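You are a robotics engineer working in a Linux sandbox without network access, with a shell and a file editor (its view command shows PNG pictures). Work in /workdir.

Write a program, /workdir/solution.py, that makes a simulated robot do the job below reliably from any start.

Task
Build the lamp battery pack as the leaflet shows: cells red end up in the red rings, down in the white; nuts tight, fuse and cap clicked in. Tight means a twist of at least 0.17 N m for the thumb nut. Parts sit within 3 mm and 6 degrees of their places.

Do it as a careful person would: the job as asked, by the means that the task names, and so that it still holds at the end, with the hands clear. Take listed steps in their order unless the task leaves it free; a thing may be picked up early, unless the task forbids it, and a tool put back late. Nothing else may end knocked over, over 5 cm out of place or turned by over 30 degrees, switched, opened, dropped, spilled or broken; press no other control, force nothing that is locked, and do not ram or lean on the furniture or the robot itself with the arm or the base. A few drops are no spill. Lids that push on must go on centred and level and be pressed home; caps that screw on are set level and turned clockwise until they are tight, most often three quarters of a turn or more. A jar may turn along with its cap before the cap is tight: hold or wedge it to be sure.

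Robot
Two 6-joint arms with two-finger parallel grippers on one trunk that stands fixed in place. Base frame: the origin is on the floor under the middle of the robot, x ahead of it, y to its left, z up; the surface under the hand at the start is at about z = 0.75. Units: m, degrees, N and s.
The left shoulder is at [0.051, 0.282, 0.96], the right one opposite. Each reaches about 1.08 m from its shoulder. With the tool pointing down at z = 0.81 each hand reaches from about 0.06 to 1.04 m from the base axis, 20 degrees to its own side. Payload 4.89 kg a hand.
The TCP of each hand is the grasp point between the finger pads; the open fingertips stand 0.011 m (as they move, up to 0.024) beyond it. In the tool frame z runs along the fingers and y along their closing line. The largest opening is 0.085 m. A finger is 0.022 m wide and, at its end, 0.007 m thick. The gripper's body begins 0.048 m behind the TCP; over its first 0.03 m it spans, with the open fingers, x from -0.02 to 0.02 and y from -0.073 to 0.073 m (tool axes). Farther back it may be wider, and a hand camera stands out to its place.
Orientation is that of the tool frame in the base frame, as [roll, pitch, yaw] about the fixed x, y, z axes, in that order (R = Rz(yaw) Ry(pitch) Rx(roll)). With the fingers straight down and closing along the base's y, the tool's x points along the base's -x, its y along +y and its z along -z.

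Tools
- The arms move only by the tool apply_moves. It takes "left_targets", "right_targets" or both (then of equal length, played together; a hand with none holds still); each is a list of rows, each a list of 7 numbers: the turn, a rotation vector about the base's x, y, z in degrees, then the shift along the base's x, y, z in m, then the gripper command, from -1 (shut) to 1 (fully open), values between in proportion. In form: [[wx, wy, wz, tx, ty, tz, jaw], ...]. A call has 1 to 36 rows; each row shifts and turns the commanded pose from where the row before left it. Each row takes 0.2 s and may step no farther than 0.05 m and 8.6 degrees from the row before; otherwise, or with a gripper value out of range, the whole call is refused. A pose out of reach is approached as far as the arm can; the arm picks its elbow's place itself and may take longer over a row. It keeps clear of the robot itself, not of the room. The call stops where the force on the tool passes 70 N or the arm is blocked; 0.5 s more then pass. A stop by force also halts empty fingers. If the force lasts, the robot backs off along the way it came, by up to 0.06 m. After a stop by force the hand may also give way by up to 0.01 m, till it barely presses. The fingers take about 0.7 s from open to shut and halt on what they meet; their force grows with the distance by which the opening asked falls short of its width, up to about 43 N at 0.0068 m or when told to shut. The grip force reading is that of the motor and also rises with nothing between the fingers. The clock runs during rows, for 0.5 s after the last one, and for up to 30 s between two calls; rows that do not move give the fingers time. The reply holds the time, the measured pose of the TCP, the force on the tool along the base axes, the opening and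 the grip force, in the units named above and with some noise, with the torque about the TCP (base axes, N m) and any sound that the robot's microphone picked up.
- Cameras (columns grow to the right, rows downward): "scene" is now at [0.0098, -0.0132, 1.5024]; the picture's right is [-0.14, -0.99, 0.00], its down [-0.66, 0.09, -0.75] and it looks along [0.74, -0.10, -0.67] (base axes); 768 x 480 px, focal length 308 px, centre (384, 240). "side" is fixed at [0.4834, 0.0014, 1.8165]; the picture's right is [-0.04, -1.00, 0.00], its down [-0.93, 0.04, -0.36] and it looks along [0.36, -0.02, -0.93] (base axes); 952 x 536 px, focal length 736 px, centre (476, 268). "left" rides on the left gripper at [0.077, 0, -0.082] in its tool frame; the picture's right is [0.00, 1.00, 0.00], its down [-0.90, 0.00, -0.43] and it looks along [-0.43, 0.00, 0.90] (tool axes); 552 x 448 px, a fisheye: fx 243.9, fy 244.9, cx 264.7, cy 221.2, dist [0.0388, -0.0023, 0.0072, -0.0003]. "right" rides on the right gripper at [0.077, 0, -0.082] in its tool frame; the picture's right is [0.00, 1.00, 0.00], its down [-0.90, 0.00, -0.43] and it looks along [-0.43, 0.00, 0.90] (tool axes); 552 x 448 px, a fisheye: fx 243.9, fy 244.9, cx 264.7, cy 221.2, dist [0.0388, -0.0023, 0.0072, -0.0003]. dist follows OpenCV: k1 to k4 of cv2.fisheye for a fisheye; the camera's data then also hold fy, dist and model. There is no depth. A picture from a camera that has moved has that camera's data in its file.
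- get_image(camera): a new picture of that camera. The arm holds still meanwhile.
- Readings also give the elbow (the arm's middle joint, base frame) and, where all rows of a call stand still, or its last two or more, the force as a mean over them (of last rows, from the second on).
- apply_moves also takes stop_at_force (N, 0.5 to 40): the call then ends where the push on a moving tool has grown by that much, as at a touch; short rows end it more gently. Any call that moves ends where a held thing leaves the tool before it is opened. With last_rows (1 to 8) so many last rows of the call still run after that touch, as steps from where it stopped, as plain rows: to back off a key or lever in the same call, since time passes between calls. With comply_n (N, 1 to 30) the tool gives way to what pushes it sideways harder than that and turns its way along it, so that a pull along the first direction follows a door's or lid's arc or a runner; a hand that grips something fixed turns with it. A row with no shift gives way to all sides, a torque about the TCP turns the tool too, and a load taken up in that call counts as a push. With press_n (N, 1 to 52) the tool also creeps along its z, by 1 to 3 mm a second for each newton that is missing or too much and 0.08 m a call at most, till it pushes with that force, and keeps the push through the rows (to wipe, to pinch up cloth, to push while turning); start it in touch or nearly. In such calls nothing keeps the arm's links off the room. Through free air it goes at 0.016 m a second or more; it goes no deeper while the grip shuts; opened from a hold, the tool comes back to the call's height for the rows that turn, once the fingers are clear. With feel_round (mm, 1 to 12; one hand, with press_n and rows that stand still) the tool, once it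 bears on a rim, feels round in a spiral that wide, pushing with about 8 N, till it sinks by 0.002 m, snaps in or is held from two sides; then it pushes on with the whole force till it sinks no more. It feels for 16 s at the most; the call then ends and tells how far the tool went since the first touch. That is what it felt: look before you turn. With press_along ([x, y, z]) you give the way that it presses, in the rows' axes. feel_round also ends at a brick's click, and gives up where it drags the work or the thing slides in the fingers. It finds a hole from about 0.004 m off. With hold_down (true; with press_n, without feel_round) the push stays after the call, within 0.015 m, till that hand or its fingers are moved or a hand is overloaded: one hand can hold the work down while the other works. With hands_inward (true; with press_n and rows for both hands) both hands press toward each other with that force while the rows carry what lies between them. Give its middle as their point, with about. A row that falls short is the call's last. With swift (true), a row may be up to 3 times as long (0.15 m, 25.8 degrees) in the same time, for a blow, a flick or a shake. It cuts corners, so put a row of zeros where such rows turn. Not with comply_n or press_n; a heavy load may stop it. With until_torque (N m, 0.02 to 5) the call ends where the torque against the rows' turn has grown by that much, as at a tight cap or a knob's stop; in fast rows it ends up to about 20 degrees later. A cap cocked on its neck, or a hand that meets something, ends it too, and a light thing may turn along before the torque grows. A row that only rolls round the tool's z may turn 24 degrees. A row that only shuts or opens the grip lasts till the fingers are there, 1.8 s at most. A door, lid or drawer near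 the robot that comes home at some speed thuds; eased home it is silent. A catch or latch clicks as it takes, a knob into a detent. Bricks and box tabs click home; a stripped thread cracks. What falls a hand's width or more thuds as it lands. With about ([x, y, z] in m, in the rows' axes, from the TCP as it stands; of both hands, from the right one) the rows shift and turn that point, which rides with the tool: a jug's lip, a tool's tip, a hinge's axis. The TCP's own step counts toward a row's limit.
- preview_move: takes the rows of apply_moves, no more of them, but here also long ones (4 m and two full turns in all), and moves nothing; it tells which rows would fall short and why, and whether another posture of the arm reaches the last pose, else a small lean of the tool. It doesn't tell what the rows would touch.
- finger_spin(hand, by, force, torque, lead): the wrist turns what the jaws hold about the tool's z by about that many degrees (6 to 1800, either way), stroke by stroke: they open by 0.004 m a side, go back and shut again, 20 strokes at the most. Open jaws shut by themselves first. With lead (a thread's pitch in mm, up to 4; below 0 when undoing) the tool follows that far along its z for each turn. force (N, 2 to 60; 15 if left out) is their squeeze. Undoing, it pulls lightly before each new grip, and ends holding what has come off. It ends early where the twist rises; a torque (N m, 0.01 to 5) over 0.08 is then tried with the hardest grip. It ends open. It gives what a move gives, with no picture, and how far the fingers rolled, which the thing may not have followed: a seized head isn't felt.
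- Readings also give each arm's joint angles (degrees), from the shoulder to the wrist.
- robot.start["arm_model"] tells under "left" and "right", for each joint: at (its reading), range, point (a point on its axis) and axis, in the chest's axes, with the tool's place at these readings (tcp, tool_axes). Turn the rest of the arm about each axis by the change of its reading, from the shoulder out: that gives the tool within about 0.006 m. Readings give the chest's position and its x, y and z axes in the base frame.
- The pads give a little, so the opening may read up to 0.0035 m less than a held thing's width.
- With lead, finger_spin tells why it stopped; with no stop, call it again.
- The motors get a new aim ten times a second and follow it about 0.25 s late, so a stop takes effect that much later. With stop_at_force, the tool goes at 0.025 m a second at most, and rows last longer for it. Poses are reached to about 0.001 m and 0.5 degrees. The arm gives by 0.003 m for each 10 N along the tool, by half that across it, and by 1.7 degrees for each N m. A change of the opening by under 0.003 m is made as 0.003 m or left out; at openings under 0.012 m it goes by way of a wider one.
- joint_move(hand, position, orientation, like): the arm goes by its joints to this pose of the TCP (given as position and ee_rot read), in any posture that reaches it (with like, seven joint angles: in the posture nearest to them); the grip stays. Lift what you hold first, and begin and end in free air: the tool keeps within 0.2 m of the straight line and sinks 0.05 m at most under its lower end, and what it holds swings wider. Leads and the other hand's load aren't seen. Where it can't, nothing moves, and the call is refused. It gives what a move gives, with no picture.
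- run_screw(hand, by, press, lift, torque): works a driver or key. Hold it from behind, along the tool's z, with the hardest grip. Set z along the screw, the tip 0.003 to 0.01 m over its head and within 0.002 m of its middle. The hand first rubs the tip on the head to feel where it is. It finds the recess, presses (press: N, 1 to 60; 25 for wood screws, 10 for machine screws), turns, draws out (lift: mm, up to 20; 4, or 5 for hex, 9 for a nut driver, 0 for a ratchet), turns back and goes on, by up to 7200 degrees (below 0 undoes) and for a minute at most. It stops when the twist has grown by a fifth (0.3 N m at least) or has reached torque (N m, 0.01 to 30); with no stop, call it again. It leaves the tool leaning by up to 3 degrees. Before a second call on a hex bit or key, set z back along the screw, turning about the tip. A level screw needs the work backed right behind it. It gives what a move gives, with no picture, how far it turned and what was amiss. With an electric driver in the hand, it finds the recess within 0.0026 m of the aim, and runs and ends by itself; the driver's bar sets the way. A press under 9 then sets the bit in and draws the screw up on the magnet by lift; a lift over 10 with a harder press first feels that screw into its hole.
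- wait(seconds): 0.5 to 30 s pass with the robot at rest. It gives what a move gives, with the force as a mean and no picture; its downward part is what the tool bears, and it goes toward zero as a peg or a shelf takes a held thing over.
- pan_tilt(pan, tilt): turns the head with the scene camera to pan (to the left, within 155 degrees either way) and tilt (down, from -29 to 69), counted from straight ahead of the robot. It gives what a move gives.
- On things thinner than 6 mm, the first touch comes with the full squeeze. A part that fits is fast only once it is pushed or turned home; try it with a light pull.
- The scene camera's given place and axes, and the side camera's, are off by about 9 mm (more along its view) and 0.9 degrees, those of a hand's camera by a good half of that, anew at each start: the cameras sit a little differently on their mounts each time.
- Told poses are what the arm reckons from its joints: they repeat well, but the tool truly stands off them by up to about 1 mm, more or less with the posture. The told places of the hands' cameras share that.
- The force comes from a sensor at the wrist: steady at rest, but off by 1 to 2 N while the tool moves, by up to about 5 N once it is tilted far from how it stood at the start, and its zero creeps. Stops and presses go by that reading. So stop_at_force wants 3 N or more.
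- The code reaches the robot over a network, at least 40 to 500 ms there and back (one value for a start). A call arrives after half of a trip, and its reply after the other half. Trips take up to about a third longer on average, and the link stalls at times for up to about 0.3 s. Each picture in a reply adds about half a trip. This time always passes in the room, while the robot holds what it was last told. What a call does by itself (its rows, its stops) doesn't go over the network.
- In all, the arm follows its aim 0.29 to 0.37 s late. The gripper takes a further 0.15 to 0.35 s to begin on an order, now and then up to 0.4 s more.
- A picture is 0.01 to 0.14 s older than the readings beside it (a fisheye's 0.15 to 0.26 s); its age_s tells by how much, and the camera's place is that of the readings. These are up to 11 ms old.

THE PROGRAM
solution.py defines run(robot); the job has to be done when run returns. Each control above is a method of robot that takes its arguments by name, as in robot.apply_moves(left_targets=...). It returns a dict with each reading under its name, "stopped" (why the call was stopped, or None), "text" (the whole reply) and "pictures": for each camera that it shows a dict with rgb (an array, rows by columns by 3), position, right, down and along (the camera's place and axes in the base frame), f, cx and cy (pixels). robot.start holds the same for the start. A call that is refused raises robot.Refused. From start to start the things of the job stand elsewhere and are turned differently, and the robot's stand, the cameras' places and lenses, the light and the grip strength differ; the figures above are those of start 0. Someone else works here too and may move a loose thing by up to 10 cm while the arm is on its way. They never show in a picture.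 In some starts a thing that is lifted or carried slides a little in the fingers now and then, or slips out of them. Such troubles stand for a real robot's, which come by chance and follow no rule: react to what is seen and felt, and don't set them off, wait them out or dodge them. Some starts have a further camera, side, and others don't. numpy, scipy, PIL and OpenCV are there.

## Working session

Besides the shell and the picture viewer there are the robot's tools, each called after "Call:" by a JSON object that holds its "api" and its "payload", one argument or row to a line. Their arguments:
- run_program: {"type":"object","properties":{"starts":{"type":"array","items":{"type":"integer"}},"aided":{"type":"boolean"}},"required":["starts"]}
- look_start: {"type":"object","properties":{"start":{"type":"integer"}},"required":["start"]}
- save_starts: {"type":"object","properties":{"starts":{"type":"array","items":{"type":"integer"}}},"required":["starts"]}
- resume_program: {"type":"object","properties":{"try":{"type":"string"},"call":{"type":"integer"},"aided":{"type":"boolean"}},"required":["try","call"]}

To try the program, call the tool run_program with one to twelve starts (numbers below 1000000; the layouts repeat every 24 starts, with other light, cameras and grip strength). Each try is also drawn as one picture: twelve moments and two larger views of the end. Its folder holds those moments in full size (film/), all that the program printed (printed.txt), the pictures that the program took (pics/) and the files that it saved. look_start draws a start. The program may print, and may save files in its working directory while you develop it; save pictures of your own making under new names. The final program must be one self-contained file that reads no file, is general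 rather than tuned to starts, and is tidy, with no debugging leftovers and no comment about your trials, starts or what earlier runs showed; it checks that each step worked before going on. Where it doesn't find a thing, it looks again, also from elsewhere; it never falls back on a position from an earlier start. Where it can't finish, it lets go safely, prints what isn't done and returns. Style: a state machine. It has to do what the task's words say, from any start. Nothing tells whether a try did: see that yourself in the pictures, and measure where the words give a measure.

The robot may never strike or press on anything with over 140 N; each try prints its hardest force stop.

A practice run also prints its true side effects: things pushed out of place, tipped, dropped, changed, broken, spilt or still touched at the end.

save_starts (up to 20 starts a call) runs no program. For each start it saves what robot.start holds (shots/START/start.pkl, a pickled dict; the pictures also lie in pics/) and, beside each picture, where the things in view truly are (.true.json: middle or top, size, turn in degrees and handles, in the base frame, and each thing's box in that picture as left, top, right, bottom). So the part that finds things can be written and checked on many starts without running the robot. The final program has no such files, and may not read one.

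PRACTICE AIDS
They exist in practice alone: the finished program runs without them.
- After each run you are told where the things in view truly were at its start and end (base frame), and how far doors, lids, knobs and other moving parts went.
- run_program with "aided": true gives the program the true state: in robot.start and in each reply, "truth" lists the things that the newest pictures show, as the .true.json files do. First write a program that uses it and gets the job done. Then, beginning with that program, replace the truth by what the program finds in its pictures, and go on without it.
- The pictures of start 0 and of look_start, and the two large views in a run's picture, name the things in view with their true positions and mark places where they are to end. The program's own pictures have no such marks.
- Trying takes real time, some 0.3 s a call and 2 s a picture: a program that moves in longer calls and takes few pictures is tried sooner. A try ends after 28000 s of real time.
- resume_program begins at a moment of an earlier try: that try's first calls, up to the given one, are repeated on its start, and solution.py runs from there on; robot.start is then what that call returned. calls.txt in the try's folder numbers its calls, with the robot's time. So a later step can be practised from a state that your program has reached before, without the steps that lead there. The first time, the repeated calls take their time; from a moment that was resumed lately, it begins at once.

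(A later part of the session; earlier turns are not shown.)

```bash
cd /workdir && cat src/10_geometry.py src/20_kit.py
```

```text
"""Builds the lamp battery pack with two arms and their hand cameras.

The hand cameras are calibrated on the holder's rings and every loose part is found
in their pictures. A state machine then takes the parts in the leaflet's order: it
plans a transfer (straight to the seat, or by way of a resting place where the part
is stood up or passed to the other hand), picks, checks the grip, places and verifies.
Lengths are in metres, angles in degrees, forces in newtons.
"""
import functools
import itertools
import math
from dataclasses import dataclass

import cv2
import numpy as np
from scipy import ndimage
from scipy.optimize import least_squares
from scipy.spatial.transform import Rotation

# --------------------------------------------------------------------------- geometry

MM = 0.001
EX, EY, EZ = np.eye(3)
inverse = np.linalg.inv


def cross(a, b):
    return np.array([a[1] * b[2] - a[2] * b[1], a[2] * b[0] - a[0] * b[2], a[0] * b[1] - a[1] * b[0]])


def unit(v):
    v = np.asarray(v, float)
    return v / (np.linalg.norm(v, axis=-1, keepdims=True) + 1e-12)


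def turn(axis, degrees):
    return cv2.Rodrigues(np.asarray(axis, float) * math.radians(degrees))[0]


def pose(position=(0, 0, 0), rotation=None):
    T = np.identity(4)
    T[:3, 3] = position
    if rotation is not None:
        T[:3, :3] = rotation
    return T


def transform(T, points):
    return np.asarray(points, float) @ T[:3, :3].T + T[:3, 3]


def shifted(T, offset):
    return pose(T[:3, 3] + offset, T[:3, :3])


def angle_between(a, b):
    return math.degrees(math.acos(np.clip(unit(a) @ unit(b), -1, 1)))


def heading(v):
    return math.degrees(math.atan2(v[1], v[0]))


def level(degrees):
    """The level unit vector with this heading."""
    return turn(EZ, degrees) @ EX


def swing(a, b):
    """The shortest rotation that takes the unit vector a to the unit vector b; they must not be opposite."""
    skew = np.outer(b, a) - np.outer(a, b)
    return np.identity(3) + skew + skew @ skew / (1 + a @ b)


def rotation_vector(R):
    return np.degrees(Rotation.from_matrix(R).as_rotvec())


def mismatch(A, B):
    """The distance and the angle between two poses."""
    return np.linalg.norm(A[:3, 3] - B[:3, 3]), np.linalg.norm(rotation_vector(A[:3, :3] @ B[:3, :3].T))


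@dataclass
class Solid:
    """A box or an upright cylinder in its own frame T, in one colour."""
    T: np.ndarray
    half: np.ndarray
    round: bool = False
    paint: str = ""

    def bounds(self):
        reach = np.abs(self.T[:3, :3]) @ self.half
        return np.array([self.T[:3, 3] - reach, self.T[:3, 3] + reach])

    def moved(self, T):
        return Solid(T @ self.T, self.half, self.round, self.paint)

    def turned(self, axis, degrees):
        return self.moved(pose(rotation=turn(axis, degrees)))

    def grown(self, by):
        return Solid(self.T, np.maximum(self.half + by, 1e-6), self.round, self.paint)

    def distance(self, points):
        """Signed distance of points from the surface."""
        x, y, z = np.abs(self.T[:3, :3].T @ (points - self.T[:3, 3]).T)
        gaps = [np.hypot(x, y) - self.half[0]] if self.round else [x - self.half[0], y - self.half[1]]
        gaps = np.array(gaps + [z - self.half[2]])
        return np.sqrt((np.maximum(gaps, 0) ** 2).sum(0)) + np.minimum(gaps.max(0), 0)

    def hit(self, origin, rays):
        """How far unit rays from one origin go before they enter; infinite for a miss."""
        o = (origin - self.T[:3, 3]) @ self.T[:3, :3]
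        d = self.T[:3, :3].T @ rays.T + 1e-12
        middle, spread = -o[:, None] / d, self.half[:, None] / np.abs(d)
        if self.round:
            square = d[0] ** 2 + d[1] ** 2
            middle[:2] = -(o[:2] @ d[:2]) / square
            spread[:2] = np.sqrt(np.maximum(middle[0] ** 2 - (o[:2] @ o[:2] - self.half[0] ** 2) / square, 0))
        near, far = (middle - spread).max(0), (middle + spread).min(0)
        return np.where((near < far) & (near > 0), near, np.inf)

    def skin(self, spacing):
        """Points spread over the surface."""
        ticks = [np.linspace(-h, h, int(math.ceil(2 * h / spacing)) + 1) for h in self.half]
        if self.round:
            count = max(8, int(2 * math.pi * self.half[0] / spacing))
            rim = [level(a) * self.half[0] for a in np.arange(count) * 360 / count]
            points = np.array([p + z * EZ for z in ticks[2] for p in rim])
        else:
            points = np.array(list(itertools.product(*ticks)))
            points = points[(np.abs(points) >= self.half - 1e-9).any(1)]
        return transform(self.T, points)

    def outline(self, eye, spacing):
        """Points on the edges, and on a cylinder's limbs as seen from the eye, with their directions."""
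        ticks = [np.arange(-n, n + 1) * h / (n + 0.7) for h, n in zip(self.half, (self.half // spacing).astype(int))]
        ends = (self.half[2], -self.half[2]) if self.half[2] > 0.1 * MM else (self.half[2],)
        lines = []
        if self.round:
            angles = np.linspace(0, 2 * math.pi, max(12, int(2 * math.pi * self.half[0] / spacing)), endpoint=False)
            out = np.stack([np.cos(angles), np.sin(angles), 0 * angles], 1)
            lines += [(out * self.half[0] + z * EZ, np.cross(EZ, out)) for z in ends]
            seen_from = transform(inverse(self.T), eye)
            aside = math.degrees(math.acos(min(1, self.half[0] / (math.hypot(*seen_from[:2]) + 1e-9))))
            corners = [level(heading(seen_from) + a) * self.half[0] for a in (aside, -aside)]
        else:
            corners = [self.half * (a, b, 0) for a in (1, -1) for b in (1, -1)]
            for z, sign, (k, along) in itertools.product(ends, (1, -1), ((0, EX), (1, EY))):
                lines.append((np.outer(ticks[k], along) + sign * self.half * (EX + EY - along) + z * EZ, along))
        if len(ends) == 2:
            lines += [(np.outer(ticks[2], EZ) + corner, EZ) for corner in corners]
        points = np.concatenate([p for p, _ in lines])
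        tangents = np.concatenate([np.broadcast_to(t, p.shape) for p, t in lines])
        return transform(self.T, points), tangents @ self.T[:3, :3].T


def box(x, y, z, paint=""):
    """A box from its three spans in millimetres; a single number is a centred size."""
    spans = np.array([(-s / 2, s / 2) if np.isscalar(s) else sorted(s) for s in (x, y, z)]) * MM
    return Solid(pose(spans.mean(1)), (spans[:, 1] - spans[:, 0]) / 2, False, paint)


def rod(diameter, z, paint="", at=(0, 0)):
    """An upright cylinder, in millimetres."""
    solid = box(diameter, diameter, z, paint).moved(pose((at[0] * MM, at[1] * MM, 0)))
    solid.round = True
    return solid


def clearance(points, solids, least=0.05):
    """The least distance from any of the points to any of the solids, up to a limit."""
    bounds = np.array([solid.bounds for solid in solids])
    gaps = np.maximum(bounds[:, 0] - points.max(0), points.min(0) - bounds[:, 1]).max(1)
    for k in np.argsort(gaps):
        if gaps[k] >= max(least, 0):
            break
        least = min(least, solids[k].distance(points).min())
    return least


def cast(solids, origin, rays):
    """For each unit ray the distance to the first solid it meets, and that solid's index (-1 for none)."""
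    shape, rays = rays.shape[:-1], rays.reshape(-1, 3)
    depth, index = np.full(len(rays), np.inf), np.full(len(rays), -1)
    ways = np.array([solid.T[:3, 3] for solid in solids]) - origin
    passing = (ways ** 2).sum(1) - np.array([solid.half @ solid.half for solid in solids])
    close = ways @ rays.T > np.where(passing > 0, np.sqrt(np.abs(passing)), -np.inf)[:, None]
    for k in np.flatnonzero(close.any(1)):
        near = np.flatnonzero(close[k])
        hit = solids[k].hit(origin, rays[near])
        first = hit < depth[near]
        depth[near[first]], index[near[first]] = hit[first], k
    return depth.reshape(shape), index.reshape(shape)


# --------------------------------------------------------------------------- the kit
# The jig's frame lies in the middle of the holder's top face: x across the holder,
# y along it towards the circuit board's slot, z up. Shapes are given in millimetres.

TABLE_HEIGHT = 0.75
TABLE_LEVEL, BOARD_LEVEL = -38 * MM, -26 * MM
RINGS = [(x, y, "red" if y in (36, -12) else "white") for x in (21, -21) for y in (36, 12, -12, -36)]
STUDS = (60, -60)
CHIPS = [((5, 15), (8, 17), "black"), ((-7, -1.5), (10.5, 15.5), "black"), ((-18, -12), (5, 19), "steel")]

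FIXTURES = [
    box((-434, 400), 1220, (-80, -38)),                         # table
    box(330, 820, (-38, -26)),                                  # board
    box((440, 600), 3000, (-700, 1500)),                        # wall
    box(104, 116, (-26, -18)), box(52, 212, (-26, -18)),        # holder's rails
    box((-2, 92), (168, 352), (-26, -8)),                       # cell tray
    box((-121, -59), (192, 208), (-26, -10)),                   # circuit board's stand
    box((-104.5, -75.5), (281.5, 298.5), (-26, -12)),           # fuse's stand
    box((-103.5, -76.5), (346.5, 373.5), (-26, -12)),           # cap's stand
    box((-115, -65), (-280, -160), (-26, -16)),                 # contact plate's stand
    *(rod(5, (-26, -16), at=(x, -325)) for x in (-70, -120))]   # nut pegs

UPRIGHT, INVERTED, LYING, SIDEWAYS = np.eye(3), turn(EX, 180), turn(EX, 90), turn(EY, 90)
QUARTER_ROLLS = [turn(EY, angle) for angle in (90, 180, 270)]
HALF_TURNS, ALL_TURNS = ([turn(EZ, yaw) for yaw in range(0, 360, step)] for step in (180, 15))


@dataclass(eq=False)
class Kind:
    """A sort of part. It is known by its first solid; z is up as it is fitted."""
    name: str
    solids: list
    count: int = 1
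    symmetry: list = ()     # the rotations that leave it as it is
    handles: list = ()      # the solids by which it is pinched, across their own y
    rests: tuple = ()       # the attitudes in which it may be put down
    attitudes: tuple = (UPRIGHT, LYING)     # those in which it may be found
    lookalikes: list = ()   # the turns about its first solid that leave it looking much the same
    marks: list = ()        # faint markings that tell its top from its bottom
    wide: bool = False      # it covers the pack, is held from above and is not looked for upside down

    def __post_init__(self):
        self.main = self.solids[0]
        self.handles = self.handles or [self.main]
        self.radius = max(np.linalg.norm(np.abs(s.T[:3, 3]) + s.half) for s in self.solids)
        self.spacing = np.clip(self.radius / 15, 1.5 * MM, 4 * MM)
        self.skin = np.concatenate([s.skin(max(6 * MM, self.radius / 10)) for s in self.solids])


HOLDER = Kind("holder", [
    box(76.4, 184, (-14, 0)), box(82, 190, (-26, -14)),
    *(rod(24.2, (0, 0.02), paint, (x, y)) for x, y, paint in RINGS),
    *(rod(19.2, (0, 0.04), "black", (x, y)) for x, y, _ in RINGS),
    box(49, (78.8, 81.2), (0, 0.04), "black"), box(15, (-81.6, -78.4), (0, 0.04), "black"),
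    *(rod(6, (0, 79), at=(0, y)) for y in STUDS)])
LEAFLET = Kind("leaflet", [
    box((0, 0.2), 420, (5, 302), "white").turned(EY, 30),
    box((0.2, 20), 420, (5, 302)).turned(EY, 30)])
CELL = Kind("cell", [
    rod(18, (-32, 20.2), "teal"), rod(18, (20.2, 31.2), "red"),
    rod(7.4, (31.2, 32.5), "steel"), rod(14.6, (-32.5, -32), "steel")],
    count=8, symmetry=ALL_TURNS, handles=[rod(18, (-32, 31))], rests=(UPRIGHT, INVERTED, LYING), lookalikes=[INVERTED])
CIRCUIT = Kind("circuit board", [box(48, 1.6, 56, "green")],
               symmetry=HALF_TURNS, rests=(turn(EZ, -90) @ LYING,), handles=[box(48, 1.6, 56), box(1.6, 48, 56).turned(EZ, 90)],
               lookalikes=QUARTER_ROLLS, marks=[box(x, (0.8, 0.9), z, paint).turned(EZ, yaw) for yaw in (0, 180) for x, z, paint in CHIPS])
FUSE = Kind("fuse", [
    box(19, 6, 15, "gold"), *(box(x, 2.4, (-15.5, -7.5), "steel") for x in ((2, 7), (-7, -2)))],
    symmetry=HALF_TURNS, rests=(LYING,), attitudes=(UPRIGHT, LYING, SIDEWAYS), lookalikes=QUARTER_ROLLS,
    handles=[box(6, 19, 15).turned(EZ, 90), box(14, (-15.5, 7.5), 2.4).turned(EX, 90)])
PLATE = Kind("contact plate", [
    box(14, 28, (0, 12), "knob"), box(66, 138, (-3, 0), "white"), *(rod(7.4, (0, 0.02), "black", (0, y)) for y in STUDS)],
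    symmetry=HALF_TURNS, rests=(UPRIGHT,), attitudes=(UPRIGHT, turn(EY, 55), turn(EY, -55)), wide=True,
    handles=[box(28, 14, (0, 12)).turned(EZ, 90), box(14, 28, (0, 12))])
COVER = Kind("cover", [
    box(82, 190, 80, "orange"), rod(25, (40, 56), "black"), *(rod(7, (40, 40.02), "black", (0, y)) for y in STUDS)],
    symmetry=HALF_TURNS, rests=(UPRIGHT,), attitudes=(UPRIGHT,), wide=True, lookalikes=QUARTER_ROLLS,
    handles=[rod(25, (40, 56)).turned(EZ, yaw) for yaw in range(0, 180, 15)])
NUT = Kind("thumb nut", [rod(23.5, 12.4, "gold"), rod(20, 13, "gold"), rod(7.6, 13.04, "black")],
           count=2, symmetry=ALL_TURNS + [R @ INVERTED for R in ALL_TURNS], rests=(UPRIGHT, LYING),
           handles=[rod(23.5, 12.4), box(14, 13, 14).turned(EX, 90)])
CAP = Kind("socket cap", [rod(22, (-4.5, 2.8), "red"), rod(18, (-4, 4.5), "red"), rod(11, (-11, -4), "red")],
           symmetry=ALL_TURNS, rests=(INVERTED, turn(EX, 53)), lookalikes=[INVERTED])
KINDS = (COVER, PLATE, CELL, CIRCUIT, CAP, FUSE, NUT)
SNAPPING = (FUSE, CAP)
TALLEST = 82 * MM   # the level that no loose part and no stud rises above


@dataclass(eq=False)
class Part:
    kind: Kind
    T: np.ndarray

    @property
    def position(self):
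        return self.T[:3, 3]

    @property
    def axis(self):
        return self.T[:3, 2]

    def solids(self):
        return [s.moved(self.T) for s in self.kind.solids]

    def skin(self):
        return transform(self.T, self.kind.skin)

    def equivalents(self):
        """All the poses that put the part where it is."""
        T = self.T
        if self.kind.main.round:
            across = unit(cross(EZ, self.axis) if abs(self.axis[2]) < 0.99 else cross(self.axis, EX))
            T = pose(self.position, np.stack([cross(across, self.axis), across, self.axis], 1))
        return [T @ pose(rotation=R) for R in self.kind.symmetry]

    def nearest(self, T):
        """Of all the poses that put the part where it is, the one that is turned least from T."""
        return max(self.equivalents(), key=lambda S: np.trace(S[:3, :3].T @ T[:3, :3]))

    def levelled(self):
        """The nearest pose in which the part stands or lies flat."""
        R = self.T[:3, :3]
        ups = [EZ, -EZ] + ([unit(R[2] * (1, 1, 0))] if self.kind.main.round else [EX, -EX, EY, -EY])
        return pose(self.position, swing(R @ max(ups, key=lambda up: R[2] @ up), EZ) @ R)

    @property
    def lean(self):
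        return mismatch(self.T, self.levelled())[1]


class Seat:
    """A part's place in the pack, given in millimetres from the holder's origin."""

    def __init__(self, kind, place, lead, rim, rise, engaged=3, short=0, attitude=UPRIGHT):
        self.kind, self.home = kind, pose(np.array(place) * MM, attitude)
        self.lead = lead * MM       # how far above home the part meets its hole
        self.rim = rim * MM         # the level that the fingertips have to stay above
        self.rise = rise * MM       # how far above home the part is clear of its neighbours
        self.engaged = engaged * MM     # how near home it has to come to count as being in
        self.short = short * MM     # how far above home it is let go, to sink or be screwed down
        self.part = None
        self.fast = kind not in (*SNAPPING, NUT)

    @property
    def done(self):
        return self.part is not None and self.fast


def leaflet_steps():
    """The seats, step by step as the leaflet has them."""
    cells = [[Seat(CELL, (x, y, 12.5), 20, 0, 70, engaged=14, attitude=attitude) for x, y, paint in RINGS if paint == colour]
             for colour, attitude in (("red", UPRIGHT), ("white", INVERTED))]
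    return [*cells,
            [Seat(CIRCUIT, (0, 80, 8), 20, 0, 38, engaged=13, short=4)],
            [Seat(FUSE, (0, -80, 7.5), 8, -3, 25, engaged=7)],
            [Seat(PLATE, (0, 0, 48), 34, 45, 50)],
            [Seat(COVER, (0, 0, 26), 16, 0, 105)],
            [Seat(NUT, (0, y, 72.5), 13, 66, 42, engaged=9, short=6) for y in STUDS],
            [Seat(CAP, (0, 0, 87), 7, 82, 31, engaged=5)]]
```

```bash
cd /workdir && cat src/50_hand.py src/60_plan.py
```

```text
# --------------------------------------------------------------------------- moving

FINGER_MARGIN, BODY_MARGIN, ARM_MARGIN = 0.4 * MM, 3 * MM, 70 * MM
ROW_SHIFT, ROW_TURN, ROWS_PER_CALL = 0.04, 8.0, 36
PRESSES = (18, 32, 50)
DOWN = [0.0, 0.0, -1.0]


class Setback(Exception):
    """A step did not go as planned."""


class Link:
    """The robot and its newest readings."""

    def __init__(self, robot):
        self.robot = robot
        self.readings = robot.start
        self.sounds = ""

    def call(self, control, **arguments):
        try:
            reply = getattr(self.robot, control)(**arguments)
        except self.robot.Refused as refusal:
            raise Setback(f"{control} was refused: {refusal}") from None
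        if "left_position" in reply:
            self.readings = reply
            self.sounds += "".join(line for line in reply["text"].splitlines() if line.startswith("heard"))
        return reply

    @property
    def clicked(self):
        return "snap" in self.sounds or "click" in self.sounds


def between(A, B, shift=ROW_SHIFT):
    """Poses along the straight way from A (left out) to B."""
    spin = rotation_vector(B[:3, :3] @ A[:3, :3].T)
    way, angle = B[:3, 3] - A[:3, 3], np.linalg.norm(spin)
    count = max(1, math.ceil(max(np.linalg.norm(way) / shift, angle / ROW_TURN)))
    return [pose(A[:3, 3] + way * t, turn(unit(spin), angle * t) @ A[:3, :3]) for t in np.arange(1, count + 1) / count]


class Hand:
    """One arm with its gripper and camera. Poses are in the jig's frame."""

    def __init__(self, link, side):
        self.link, self.side, self.sign = link, side, SIDES[side]
        self.kinematics = Kinematics(side, link.readings["chest position"])
        self.jig = pose((0.8, 0, TABLE_HEIGHT - TABLE_LEVEL))   # the jig's frame, as this arm reckons it
        self.mount = pose()     # the camera's true frame in its told frame
        self.grey = np.full(3, 110.0)   # the camera's reading of a grey as light as the holder
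        self.asked = min(self.opening, FULL_OPENING)
        self.load = None        # the part that is held
        self.grip = None        # its pose in the tool's frame, as last measured
        self.settled = None     # that pose when it was taken, or after its last slide
        self.pinched = 0.0      # the opening at which it was taken

    def reading(self, name):
        return self.link.readings[f"{self.side}_{name}"]

    @property
    def opening(self):
        return self.reading("gripper_width")

    @property
    def told(self):
        return pose(self.reading("position"), Rotation.from_euler("xyz", self.reading("ee_rot"), True).as_matrix())

    @property
    def T(self):
        return inverse(self.jig) @ self.told

    @property
    def emptied(self):
        return self.opening < self.pinched - max(MM, 0.2 * self.pinched)

    @property
    def shoulder(self):
        return transform(inverse(self.jig), self.kinematics.base * self.kinematics.mirror)

    def joints(self, T):
        return self.kinematics.solve(self.jig @ T)

    def homeward(self, point):
        """The level direction from a point towards this arm's shoulder."""
        return unit((self.shoulder - point) * (1, 1, 0))

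    def room(self, T, opening, solids, load=None):
        """How much room beyond the margins the arm has at a pose; below zero where it has none."""
        q = self.joints(T)
        if q is None:
            return -1.0
        fingers, body = gripper_points(round(opening / MM))
        spine = transform(inverse(self.jig), self.kinematics.forward(q)[1])
        tests = [(transform(T, fingers), FINGER_MARGIN), (transform(T, body), BODY_MARGIN), (spine, ARM_MARGIN)]
        if load is not None:
            tests.append((transform(T, load), 0))
        least = 1.0
        for points, margin in tests:
            least = min(least, clearance(points, solids, margin + 0.03) - margin)
            if least < 0:
                break
        return least

    def follow(self, poses, rest=0, **options):
        """Goes through the poses, a row each, and rests for some rows; returns the last reply."""
        jaw = 2 * self.asked / FULL_OPENING - 1
        told = [self.told] + [self.jig @ T for T in poses]
        rows = [[*rotation_vector(B[:3, :3] @ A[:3, :3].T), *(B[:3, 3] - A[:3, 3]), jaw] for A, B in zip(told, told[1:])]
        rows = np.array(rows + [[0] * 6 + [jaw]] * rest, float).tolist()
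        for first in range(0, len(rows), ROWS_PER_CALL):
            reply = self.link.call("apply_moves", **{f"{self.side}_targets": rows[first:first + ROWS_PER_CALL]}, **options)
            if reply["stopped"]:
                break
        return reply

    def go(self, poses):
        stopped = self.follow(poses, rest=1)["stopped"]
        self.check_load()
        if stopped:
            raise Setback(stopped)

    def set_opening(self, opening):
        self.asked = float(np.clip(opening, 0, FULL_OPENING))
        return self.follow([], rest=1)

    def slide(self, T, shift=0.015):
        """Goes straight to a pose through free air."""
        self.go(between(self.T, T, shift))

    def home_in(self, T):
        """Goes to a pose nearby, unless the step is finer than the arm resolves."""
        distance, angle = mismatch(self.T, T)
        if distance > 0.6 * MM or angle > 0.4:
            self.slide(T)

    def rise(self, height):
        T = shifted(self.T, height * EZ)
        self.slide(T, 8 * MM)
        if self.T[2, 3] < T[2, 3] - 3 * MM:   # the first part of the way only eased a push
            self.slide(T, 8 * MM)

    def lower(self, T, step=4 * MM, force=5):
        """Goes straight towards a pose until it touches something; returns the height that is then left."""
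        self.follow(between(self.T, T, step), stop_at_force=force)
        self.check_load()
        return self.T[2, 3] - T[2, 3]

    def push_down(self, force, **options):
        """Presses straight down; returns why the robot ended the push early, if it did."""
        return self.follow([], 6, press_n=force, press_along=DOWN, **options)["stopped"] or ""

    def press_home(self):
        """Presses ever harder until a click is heard, then eases off."""
        for force in PRESSES:
            if not self.link.clicked:
                self.push_down(force)
        self.push_down(2)

    def check_load(self):
        """Keeps the held part's pose up to date, and objects if it has left the fingers."""
        if self.load is not None:
            self.load.T = self.T @ self.grip
            if self.emptied:
                raise Setback(f"the {self.load.kind.name} has left the {self.side} hand")

    def look(self):
        return View(self, self.link.call("get_image", camera=self.side)["pictures"][self.side])

    def sweep(self, A, B):
        """Poses from A (left out) to B along which all the joints turn evenly."""
        first, last = self.kinematics.joints(self.jig @ A), self.joints(B)
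        if first is None or last is None:
            return None
        back, count = inverse(self.jig), math.ceil(np.abs(last - first).max() / ROW_TURN) + 1
        poses = [A]
        for t in np.arange(1, count + 1) / count:
            poses += between(poses[-1], back @ self.kinematics.forward(first + (last - first) * t)[0])
        return poses[1:]

    def route(self, A, B, opening, solids, load=None):
        """A free way between two poses: up, across and down, if possible above all loose parts. None if there is none."""
        heights = max(A[2, 3], B[2, 3]) + np.array([0, 0.02, 0.04, 0.06, 0.08, 0.1, 0.12, 0.14])
        if np.linalg.norm((B - A)[:2, 3]) > 0.03:
            points = gripper_points(round(opening / MM))[0] if load is None else load
            safe = TALLEST - min((points @ T[2, :3]).min() for T in (A, B))
            heights = sorted(heights, key=lambda height: (height < safe, abs(height - safe)))
        for wanted, height, slant in itertools.product((10 * MM, 0), heights, (0, 0.5, 1.2)):
            ends = [shifted(T, (height - T[2, 3]) * (EZ + slant * self.homeward(T[:3, 3]))) for T in (A, B)]
            across = self.sweep(*ends)
            if across is None:
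                continue
            up, down = between(A, ends[0], 0.02), between(ends[1], B, 0.02)
            spare = [min(wanted, self.room(T, opening, solids, load) - MM) for T in (A, B)]
            fine = [T for a, b in zip(ends[:1] + across, across) for T in between(a, b, 0.02)]
            if all(self.room(T, opening, solids, load) >= least
                   for leg, least in ((up, spare[0]), (down, spare[1]), (fine, min(spare))) for T in leg):
                return up + up[-1:] + across + across[-1:] + down
        return None

    def travel(self, T, solids, opening=None):
        """Goes to a pose by a free way, opening or shutting empty fingers as it goes."""
        load = None if self.load is None else transform(self.grip, self.load.kind.skin)
        way = self.route(self.T, T, max(self.opening, opening or 0), solids, load)
        if way is None:
            raise Setback(f"no free way for the {self.side} hand")
        if opening is not None:
            self.asked = opening
        self.go(way + way[-1:])

    def viewpoint(self, point, yaw, tilt, distance, solids):
        """A pose from which the camera sees a point, drawn towards the shoulder as far as need be."""
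        R = tool_rotation(yaw, tilt)
        for back in np.arange(0, 0.2, 0.02):
            T = pose(point - distance * R[:, 2] + back * self.homeward(point), R)
            if self.joints(shifted(T, (EZ - self.homeward(point)) * 0.008)) is not None \
                    and self.room(T, FULL_OPENING, solids) > 0.012:
                return T
        return None


# --------------------------------------------------------------------------- planning

TIP_MARGIN, STEEPEST_TILT = 1.2 * MM, 62
HOVER = 0.045
EDGE_INSET = 6 * MM   # how far the middle of an overhanging part stays back from the edge


class Holds:
    """All the ways to pinch a kind of part: the tool's poses in the part's frame, and what each costs."""

    def __init__(self, kind):
        tilts = np.arange(-45, 31, 7.5) if kind.wide else np.arange(-180, 180, 7.5)
        batches = [self.batch(kind, handle, tilt) for handle in kind.handles for tilt in tilts]
        self.rotations, self.widths, self.corners = (np.array([b[k] for b in batches]) for k in range(3))
        self.places, self.costs = (np.concatenate([b[k] for b in batches]) for k in (3, 4))
        self.turn = np.repeat(np.arange(len(batches)), [len(b[4]) for b in batches])
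        self.family = 1000 * self.turn + np.round(self.places[:, 2] / min(6 * MM, kind.radius / 6)).astype(int)

    @staticmethod
    def batch(kind, handle, tilt):
        """The holds with one orientation of the tool, the pads shifted over the handle."""
        R, span, width = tool_rotation(0, tilt), 0 if handle.round else handle.half[0], 2 * handle.half[1]
        step = max(0.6 * MM, handle.half[2] / 22)
        across, along = (np.arange(step / 2 - h, h + 1e-9, step) if h else np.zeros(1) for h in (span, handle.half[2]))
        x, _, z = (np.array([(u, 0, v) for u in across for v in along]) @ R).T
        xs = np.arange(-(n := int((x.max() + PAD_HALF_WIDTH) / (1.5 * MM))), n + 1) * 1.5 * MM
        zs = np.arange(z.min(), z.max() + 0.012, step)
        beside, behind = xs[:, None] - x, zs[:, None] - z
        within_x, within_z = 1.0 * (np.abs(beside) < PAD_HALF_WIDTH), 1.0 * ((behind > 0) & (behind < 0.036))
        count = within_x @ within_z.T + 1e-9
        contact = count * step if handle.round else np.sqrt(2 * count) * step
        off_centre, depth = np.abs((beside * within_x) @ within_z.T) / count, within_x @ (behind * within_z).T / count
        cost = 3 * ramp(contact, 0.02, 0) + 4 * ramp(contact, 0.008, 0.004) + 60 * off_centre + 50 * np.abs(depth - 0.01)
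        i, j = np.nonzero(contact > 3.5 * MM)
        R, reach = handle.T[:3, :3] @ R, fingertip_reach(width)
        places = handle.T[:3, 3] + np.outer(xs[i], R[:, 0]) + np.outer(zs[j] - reach, R[:, 2])
        corners = np.array([(a * PAD_HALF_WIDTH, b * (width / 2 + 0.012), reach) for a in (1, -1) for b in (1, -1)]) @ R.T
        floor = handle.bounds[0][2] + TIP_MARGIN if kind.wide else -1
        free = places[:, 2] + corners[:, 2].min() > floor
        return R, width, corners, places[free], cost[i, j][free]

    def costs_at(self, T, floor, tilt_weight):
        """What each hold costs for a part at pose T; infinite where the fingers would meet the floor."""
        up = T[2, :3]
        tilts = np.degrees(np.arccos(np.clip(-self.rotations[:, :, 2] @ up, -1, 1)))
        costs = np.where(tilts < STEEPEST_TILT, tilt_weight * (tilts / 45) ** 2, np.inf)[self.turn]
        lowest = T[2, 3] + self.places @ up + (self.corners @ up).min(1)[self.turn]
        return np.where(lowest > floor + TIP_MARGIN, costs, np.inf)


holds_of = functools.cache(Holds)


@dataclass
class Site:
    """Poses of a part that serve equally, the level of the floor round them and the lift that they call for."""
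    poses: list
    floor: float
    rise: float = HOVER

    def by_attitude(self):
        groups = {}
        for T in self.poses:
            groups.setdefault(tuple(np.round(T[2, :3] * 4).astype(int)), []).append(T)
        return groups.values()


@dataclass
class Transfer:
    """One hand takes a part from its start to its goal, a seat or a resting place."""
    cost: float
    hand: Hand
    part: Part
    start: np.ndarray
    goal: np.ndarray
    hold: np.ndarray    # the tool's pose in the part's frame
    width: float
    drags: bool = False     # the part is not pinched but slid along the ground

    @property
    def opening(self):
        return opening_for(self.width)


def opening_for(width):
    """The opening with which the fingers go round a thing of this width."""
    return max(width + 0.01, 0.014) if width else 0.0


def differ(A, B):
    """Whether a move from one pose to the other is worth making."""
    distance, angle = mismatch(A, B)
    return distance > 0.015 or angle > 12


def stance(hand, tools, width, solids, rise=HOVER):
    """The cost and the index of the best of some tool poses for a pinch; the cost is infinite if none will do."""
    ranked, best = [], (np.inf, None)
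    for k, T in enumerate(tools):
        q = hand.joints(T)
        if q is not None and hand.joints(shifted(T, rise * EZ - 4 * MM * hand.homeward(T[:3, 3]))) is not None:
            ranked.append((0.4 * (q[5] / 170) ** 2 + 0.3 * ramp(q[2], 35, 12), k))
    for cost, k in sorted(ranked):
        if cost >= best[0]:
            break
        room = hand.room(tools[k], opening_for(width), solids)
        if room >= 0 and (room := min(room, hand.room(tools[k], width, solids))) >= 0:
            best = min(best, (cost + 0.6 * ramp(room, 4 * MM, 0), k))
    return best


class Planner:
    """Finds transfers among the given obstacles. Chance varies its choices after a setback."""

    def __init__(self, hands, obstacles, chance=0.0, seed=0):
        self.hands, self.obstacles, self.chance = hands, obstacles, chance
        self.random = np.random.default_rng(seed)

    def transfer(self, part, start, goal):
        """The cheapest transfer between two sites, or None."""
        holds, solids = holds_of(part.kind), self.obstacles(part)
        whims = self.chance * self.random.random(len(holds.rotations))[holds.turn]
        options, best = [], None
        for starts in start.by_attitude():
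            picking = holds.costs + whims + holds.costs_at(starts[0], start.floor, 0.4)
            for goals in goal.by_attitude() if np.isfinite(picking).any() else ():
                costs = picking + holds.costs_at(goals[0], goal.floor, 1.0)
                usable = np.flatnonzero(np.isfinite(costs))
                usable = usable[np.argsort(costs[usable])]
                firsts = usable[np.unique(holds.family[usable], return_index=True)[1]]
                options += [(costs[k], k, starts, goals) for k in firsts]
        for cost, k, starts, goals in sorted(options, key=lambda option: option[0]):
            hold, width = pose(holds.places[k], holds.rotations[holds.turn[k]]), holds.widths[holds.turn[k]]
            for hand in self.hands:
                total, chosen = cost, []
                for poses, rise in ((starts, start.rise), (goals, goal.rise)):
                    if total < (best.cost - 0.05 if best else np.inf):
                        extra, index = stance(hand, [T @ hold for T in poses], width, solids, rise)
                        total += extra
                        chosen += [poses[index]] if index is not None else []
                if len(chosen) == 2 and (best is None or total < best.cost):
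                    best = Transfer(total, hand, part, *chosen, hold, width)
        return best

    def origin(self, part):
        """The site where a part lies."""
        skin, solids = part.skin(), self.obstacles(part)
        ends = skin[np.r_[skin[:, :2].argmin(0), skin[:, :2].argmax(0)]]
        spots = (ends - part.position) * (0.5, 0.5, 0) + part.position + 2 * MM * EZ
        floor, lowest = min(spot[2] - cast(solids, spot, -EZ[None])[0][0] for spot in spots), skin[:, 2].min()
        return Site(part.equivalents(), lowest if abs(floor - lowest) < 2 * MM else floor)

    def resting_places(self, part):
        """Sites on the free table in front of the board, one for each attitude in which the part rests.

        The circuit board is laid over the board's edge instead, where it can be pinched aslant.
        """
        kind, edge, solids = part.kind, FIXTURES[1].bounds[0][0], self.obstacles(part)[2:]
        middle = np.mean([hand.shoulder for hand in self.hands], 0)[1]
        rows = [(edge - max(0.075, kind.radius + 0.02) - x, TABLE_LEVEL) for x in (0, 0.04)]
        rows, turns = ([(edge + EDGE_INSET, BOARD_LEVEL)], [UPRIGHT]) if kind is CIRCUIT else (rows, ALL_TURNS)

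        def merit(spot):
            whim = 0.02 * self.chance * self.random.random()
            return clearance(spot[None], solids, 0.07 + kind.radius) - 0.05 * abs(spot[1] - middle) + 0.02 * spot[0] + whim

        spot = max((np.array([x, middle + y, z]) for x, z in rows for y in np.arange(-0.2, 0.21, 0.04)), key=merit)
        for attitude in kind.rests:
            place = spot - EZ * (kind.skin @ attitude[2]).min()
            yield Site([pose(place, R @ attitude) for R in turns], TABLE_LEVEL)

    def widened(self, part, site):
        """A site together with all that the part's symmetry adds to it."""
        poses = {}
        for T in site.poses:
            poses.update({np.round(S[:3, :3] + 2, 2).tobytes(): S for S in Part(part.kind, T).equivalents()})
        return Site(list(poses.values()), site.floor)

    def direct(self, part, goal):
        return self.transfer(part, self.origin(part), goal)

    def roundabout(self, part, goal):
        """The first leg of the cheapest way to a goal that leads over a resting place, or None."""
        origin, legs = self.origin(part), []
        for rest in self.resting_places(part):
            anyhow = self.widened(part, rest)
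            second = self.transfer(part, anyhow, goal)
            if second:
                first, toll = self.transfer(part, origin, self.widened(part, Site([second.start], rest.floor))), 0
                if first is None and np.linalg.norm((part.position - rest.poses[0][:3, 3])[:2]) > 0.03:
                    first, toll = self.transfer(part, origin, anyhow), 3
                if first and differ(first.start, first.goal):
                    first.cost += second.cost + toll + 1.5 * (first.goal[2, 2] < -0.9)
                    legs.append(first)
        return min(legs, key=lambda leg: leg.cost, default=None)

    def aside(self, part):
        """A transfer to a resting place, or None."""
        legs = [self.direct(part, self.widened(part, rest)) for rest in self.resting_places(part)]
        return min(filter(None, legs), key=lambda leg: leg.cost, default=None)

    def drag(self, part, ends):
        """A transfer along the ground to the first end that can be reached with the fingertips on the part's top; or None."""
        kind, solids, top = part.kind, self.obstacles(part), np.r_[part.position[:2], part.skin()[:, 2].max()]
        tightest = min(0, clearance(part.skin() + MM * EZ, solids)) - MM
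        if tightest < -3.5 * MM:   # it is set in something
            return None
        width = 0.016 if kind is CIRCUIT and part.lean < 3 else 0.0   # parted fingertips can turn it
        opening = opening_for(width)
        tools = [pose(top - fingertip_reach(opening) * R[:, 2], R)
                 for R in (tool_rotation(heading(part.axis) + yaw, tilt) for tilt in (0, 15) for yaw in range(0, 360, 30))
                 if not width or R[2, 2] < -0.99 and abs(R[:, 1] @ part.axis) < 0.1]
        for end in ends:
            path = [shifted(T, MM * EZ) for T in [part.T] + between(part.T, end, 8 * MM)]
            if all(clearance(transform(T, kind.skin), solids) >= tightest for T in path):
                for hold, hand in itertools.product(inverse(part.T) @ tools, self.hands):
                    if all(stance(hand, [T @ hold], opening, solids)[1] is not None for T in path):
                        return Transfer(0, hand, part, part.T, end, hold, width, drags=True)
        return None

    def over_edge(self, part, goal):
        """A drag that leaves the top end of the flat circuit board over the front edge of what it lies on; or None."""
        ground = FIXTURES[1] if part.position[2] > BOARD_LEVEL - 3 * MM else FIXTURES[0]
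        R = turn(EZ, 180 - heading(part.axis)) @ part.T[:3, :3]
        ends = (pose((ground.bounds[0][0] + EDGE_INSET, part.position[1] + aside, part.position[2]), R)
                for aside in sorted(np.arange(-0.3, 0.31, 0.02), key=abs))
        return self.drag(part, (T for T in ends if differ(T, part.T) and abs(T[1, 3]) < ground.half[1] - 0.04
                                and self.transfer(part, Site(Part(part.kind, T).equivalents(), ground.bounds[0][2]), goal)))

    def into_the_open(self, part):
        """A drag to a place with more room round it, or None."""
        skin, solids = part.skin(), self.obstacles(part)[2:]

        def merit(way):
            off_edge = np.abs(np.abs(part.position + way)[:2] - FIXTURES[1].half[:2]).min() - part.kind.radius
            whim = 0.01 * self.chance * self.random.random()
            return min(clearance(skin + way, solids, 0.04), 0.03 + off_edge) - 0.1 * (np.linalg.norm(way) + way[0]) + whim

        ways = [level(yaw) * length for yaw in range(0, 360, 30) for length in (0.025, 0.05, 0.08)]
        return self.drag(part, (shifted(part.T, way) for way in sorted(ways, key=merit, reverse=True)))
```

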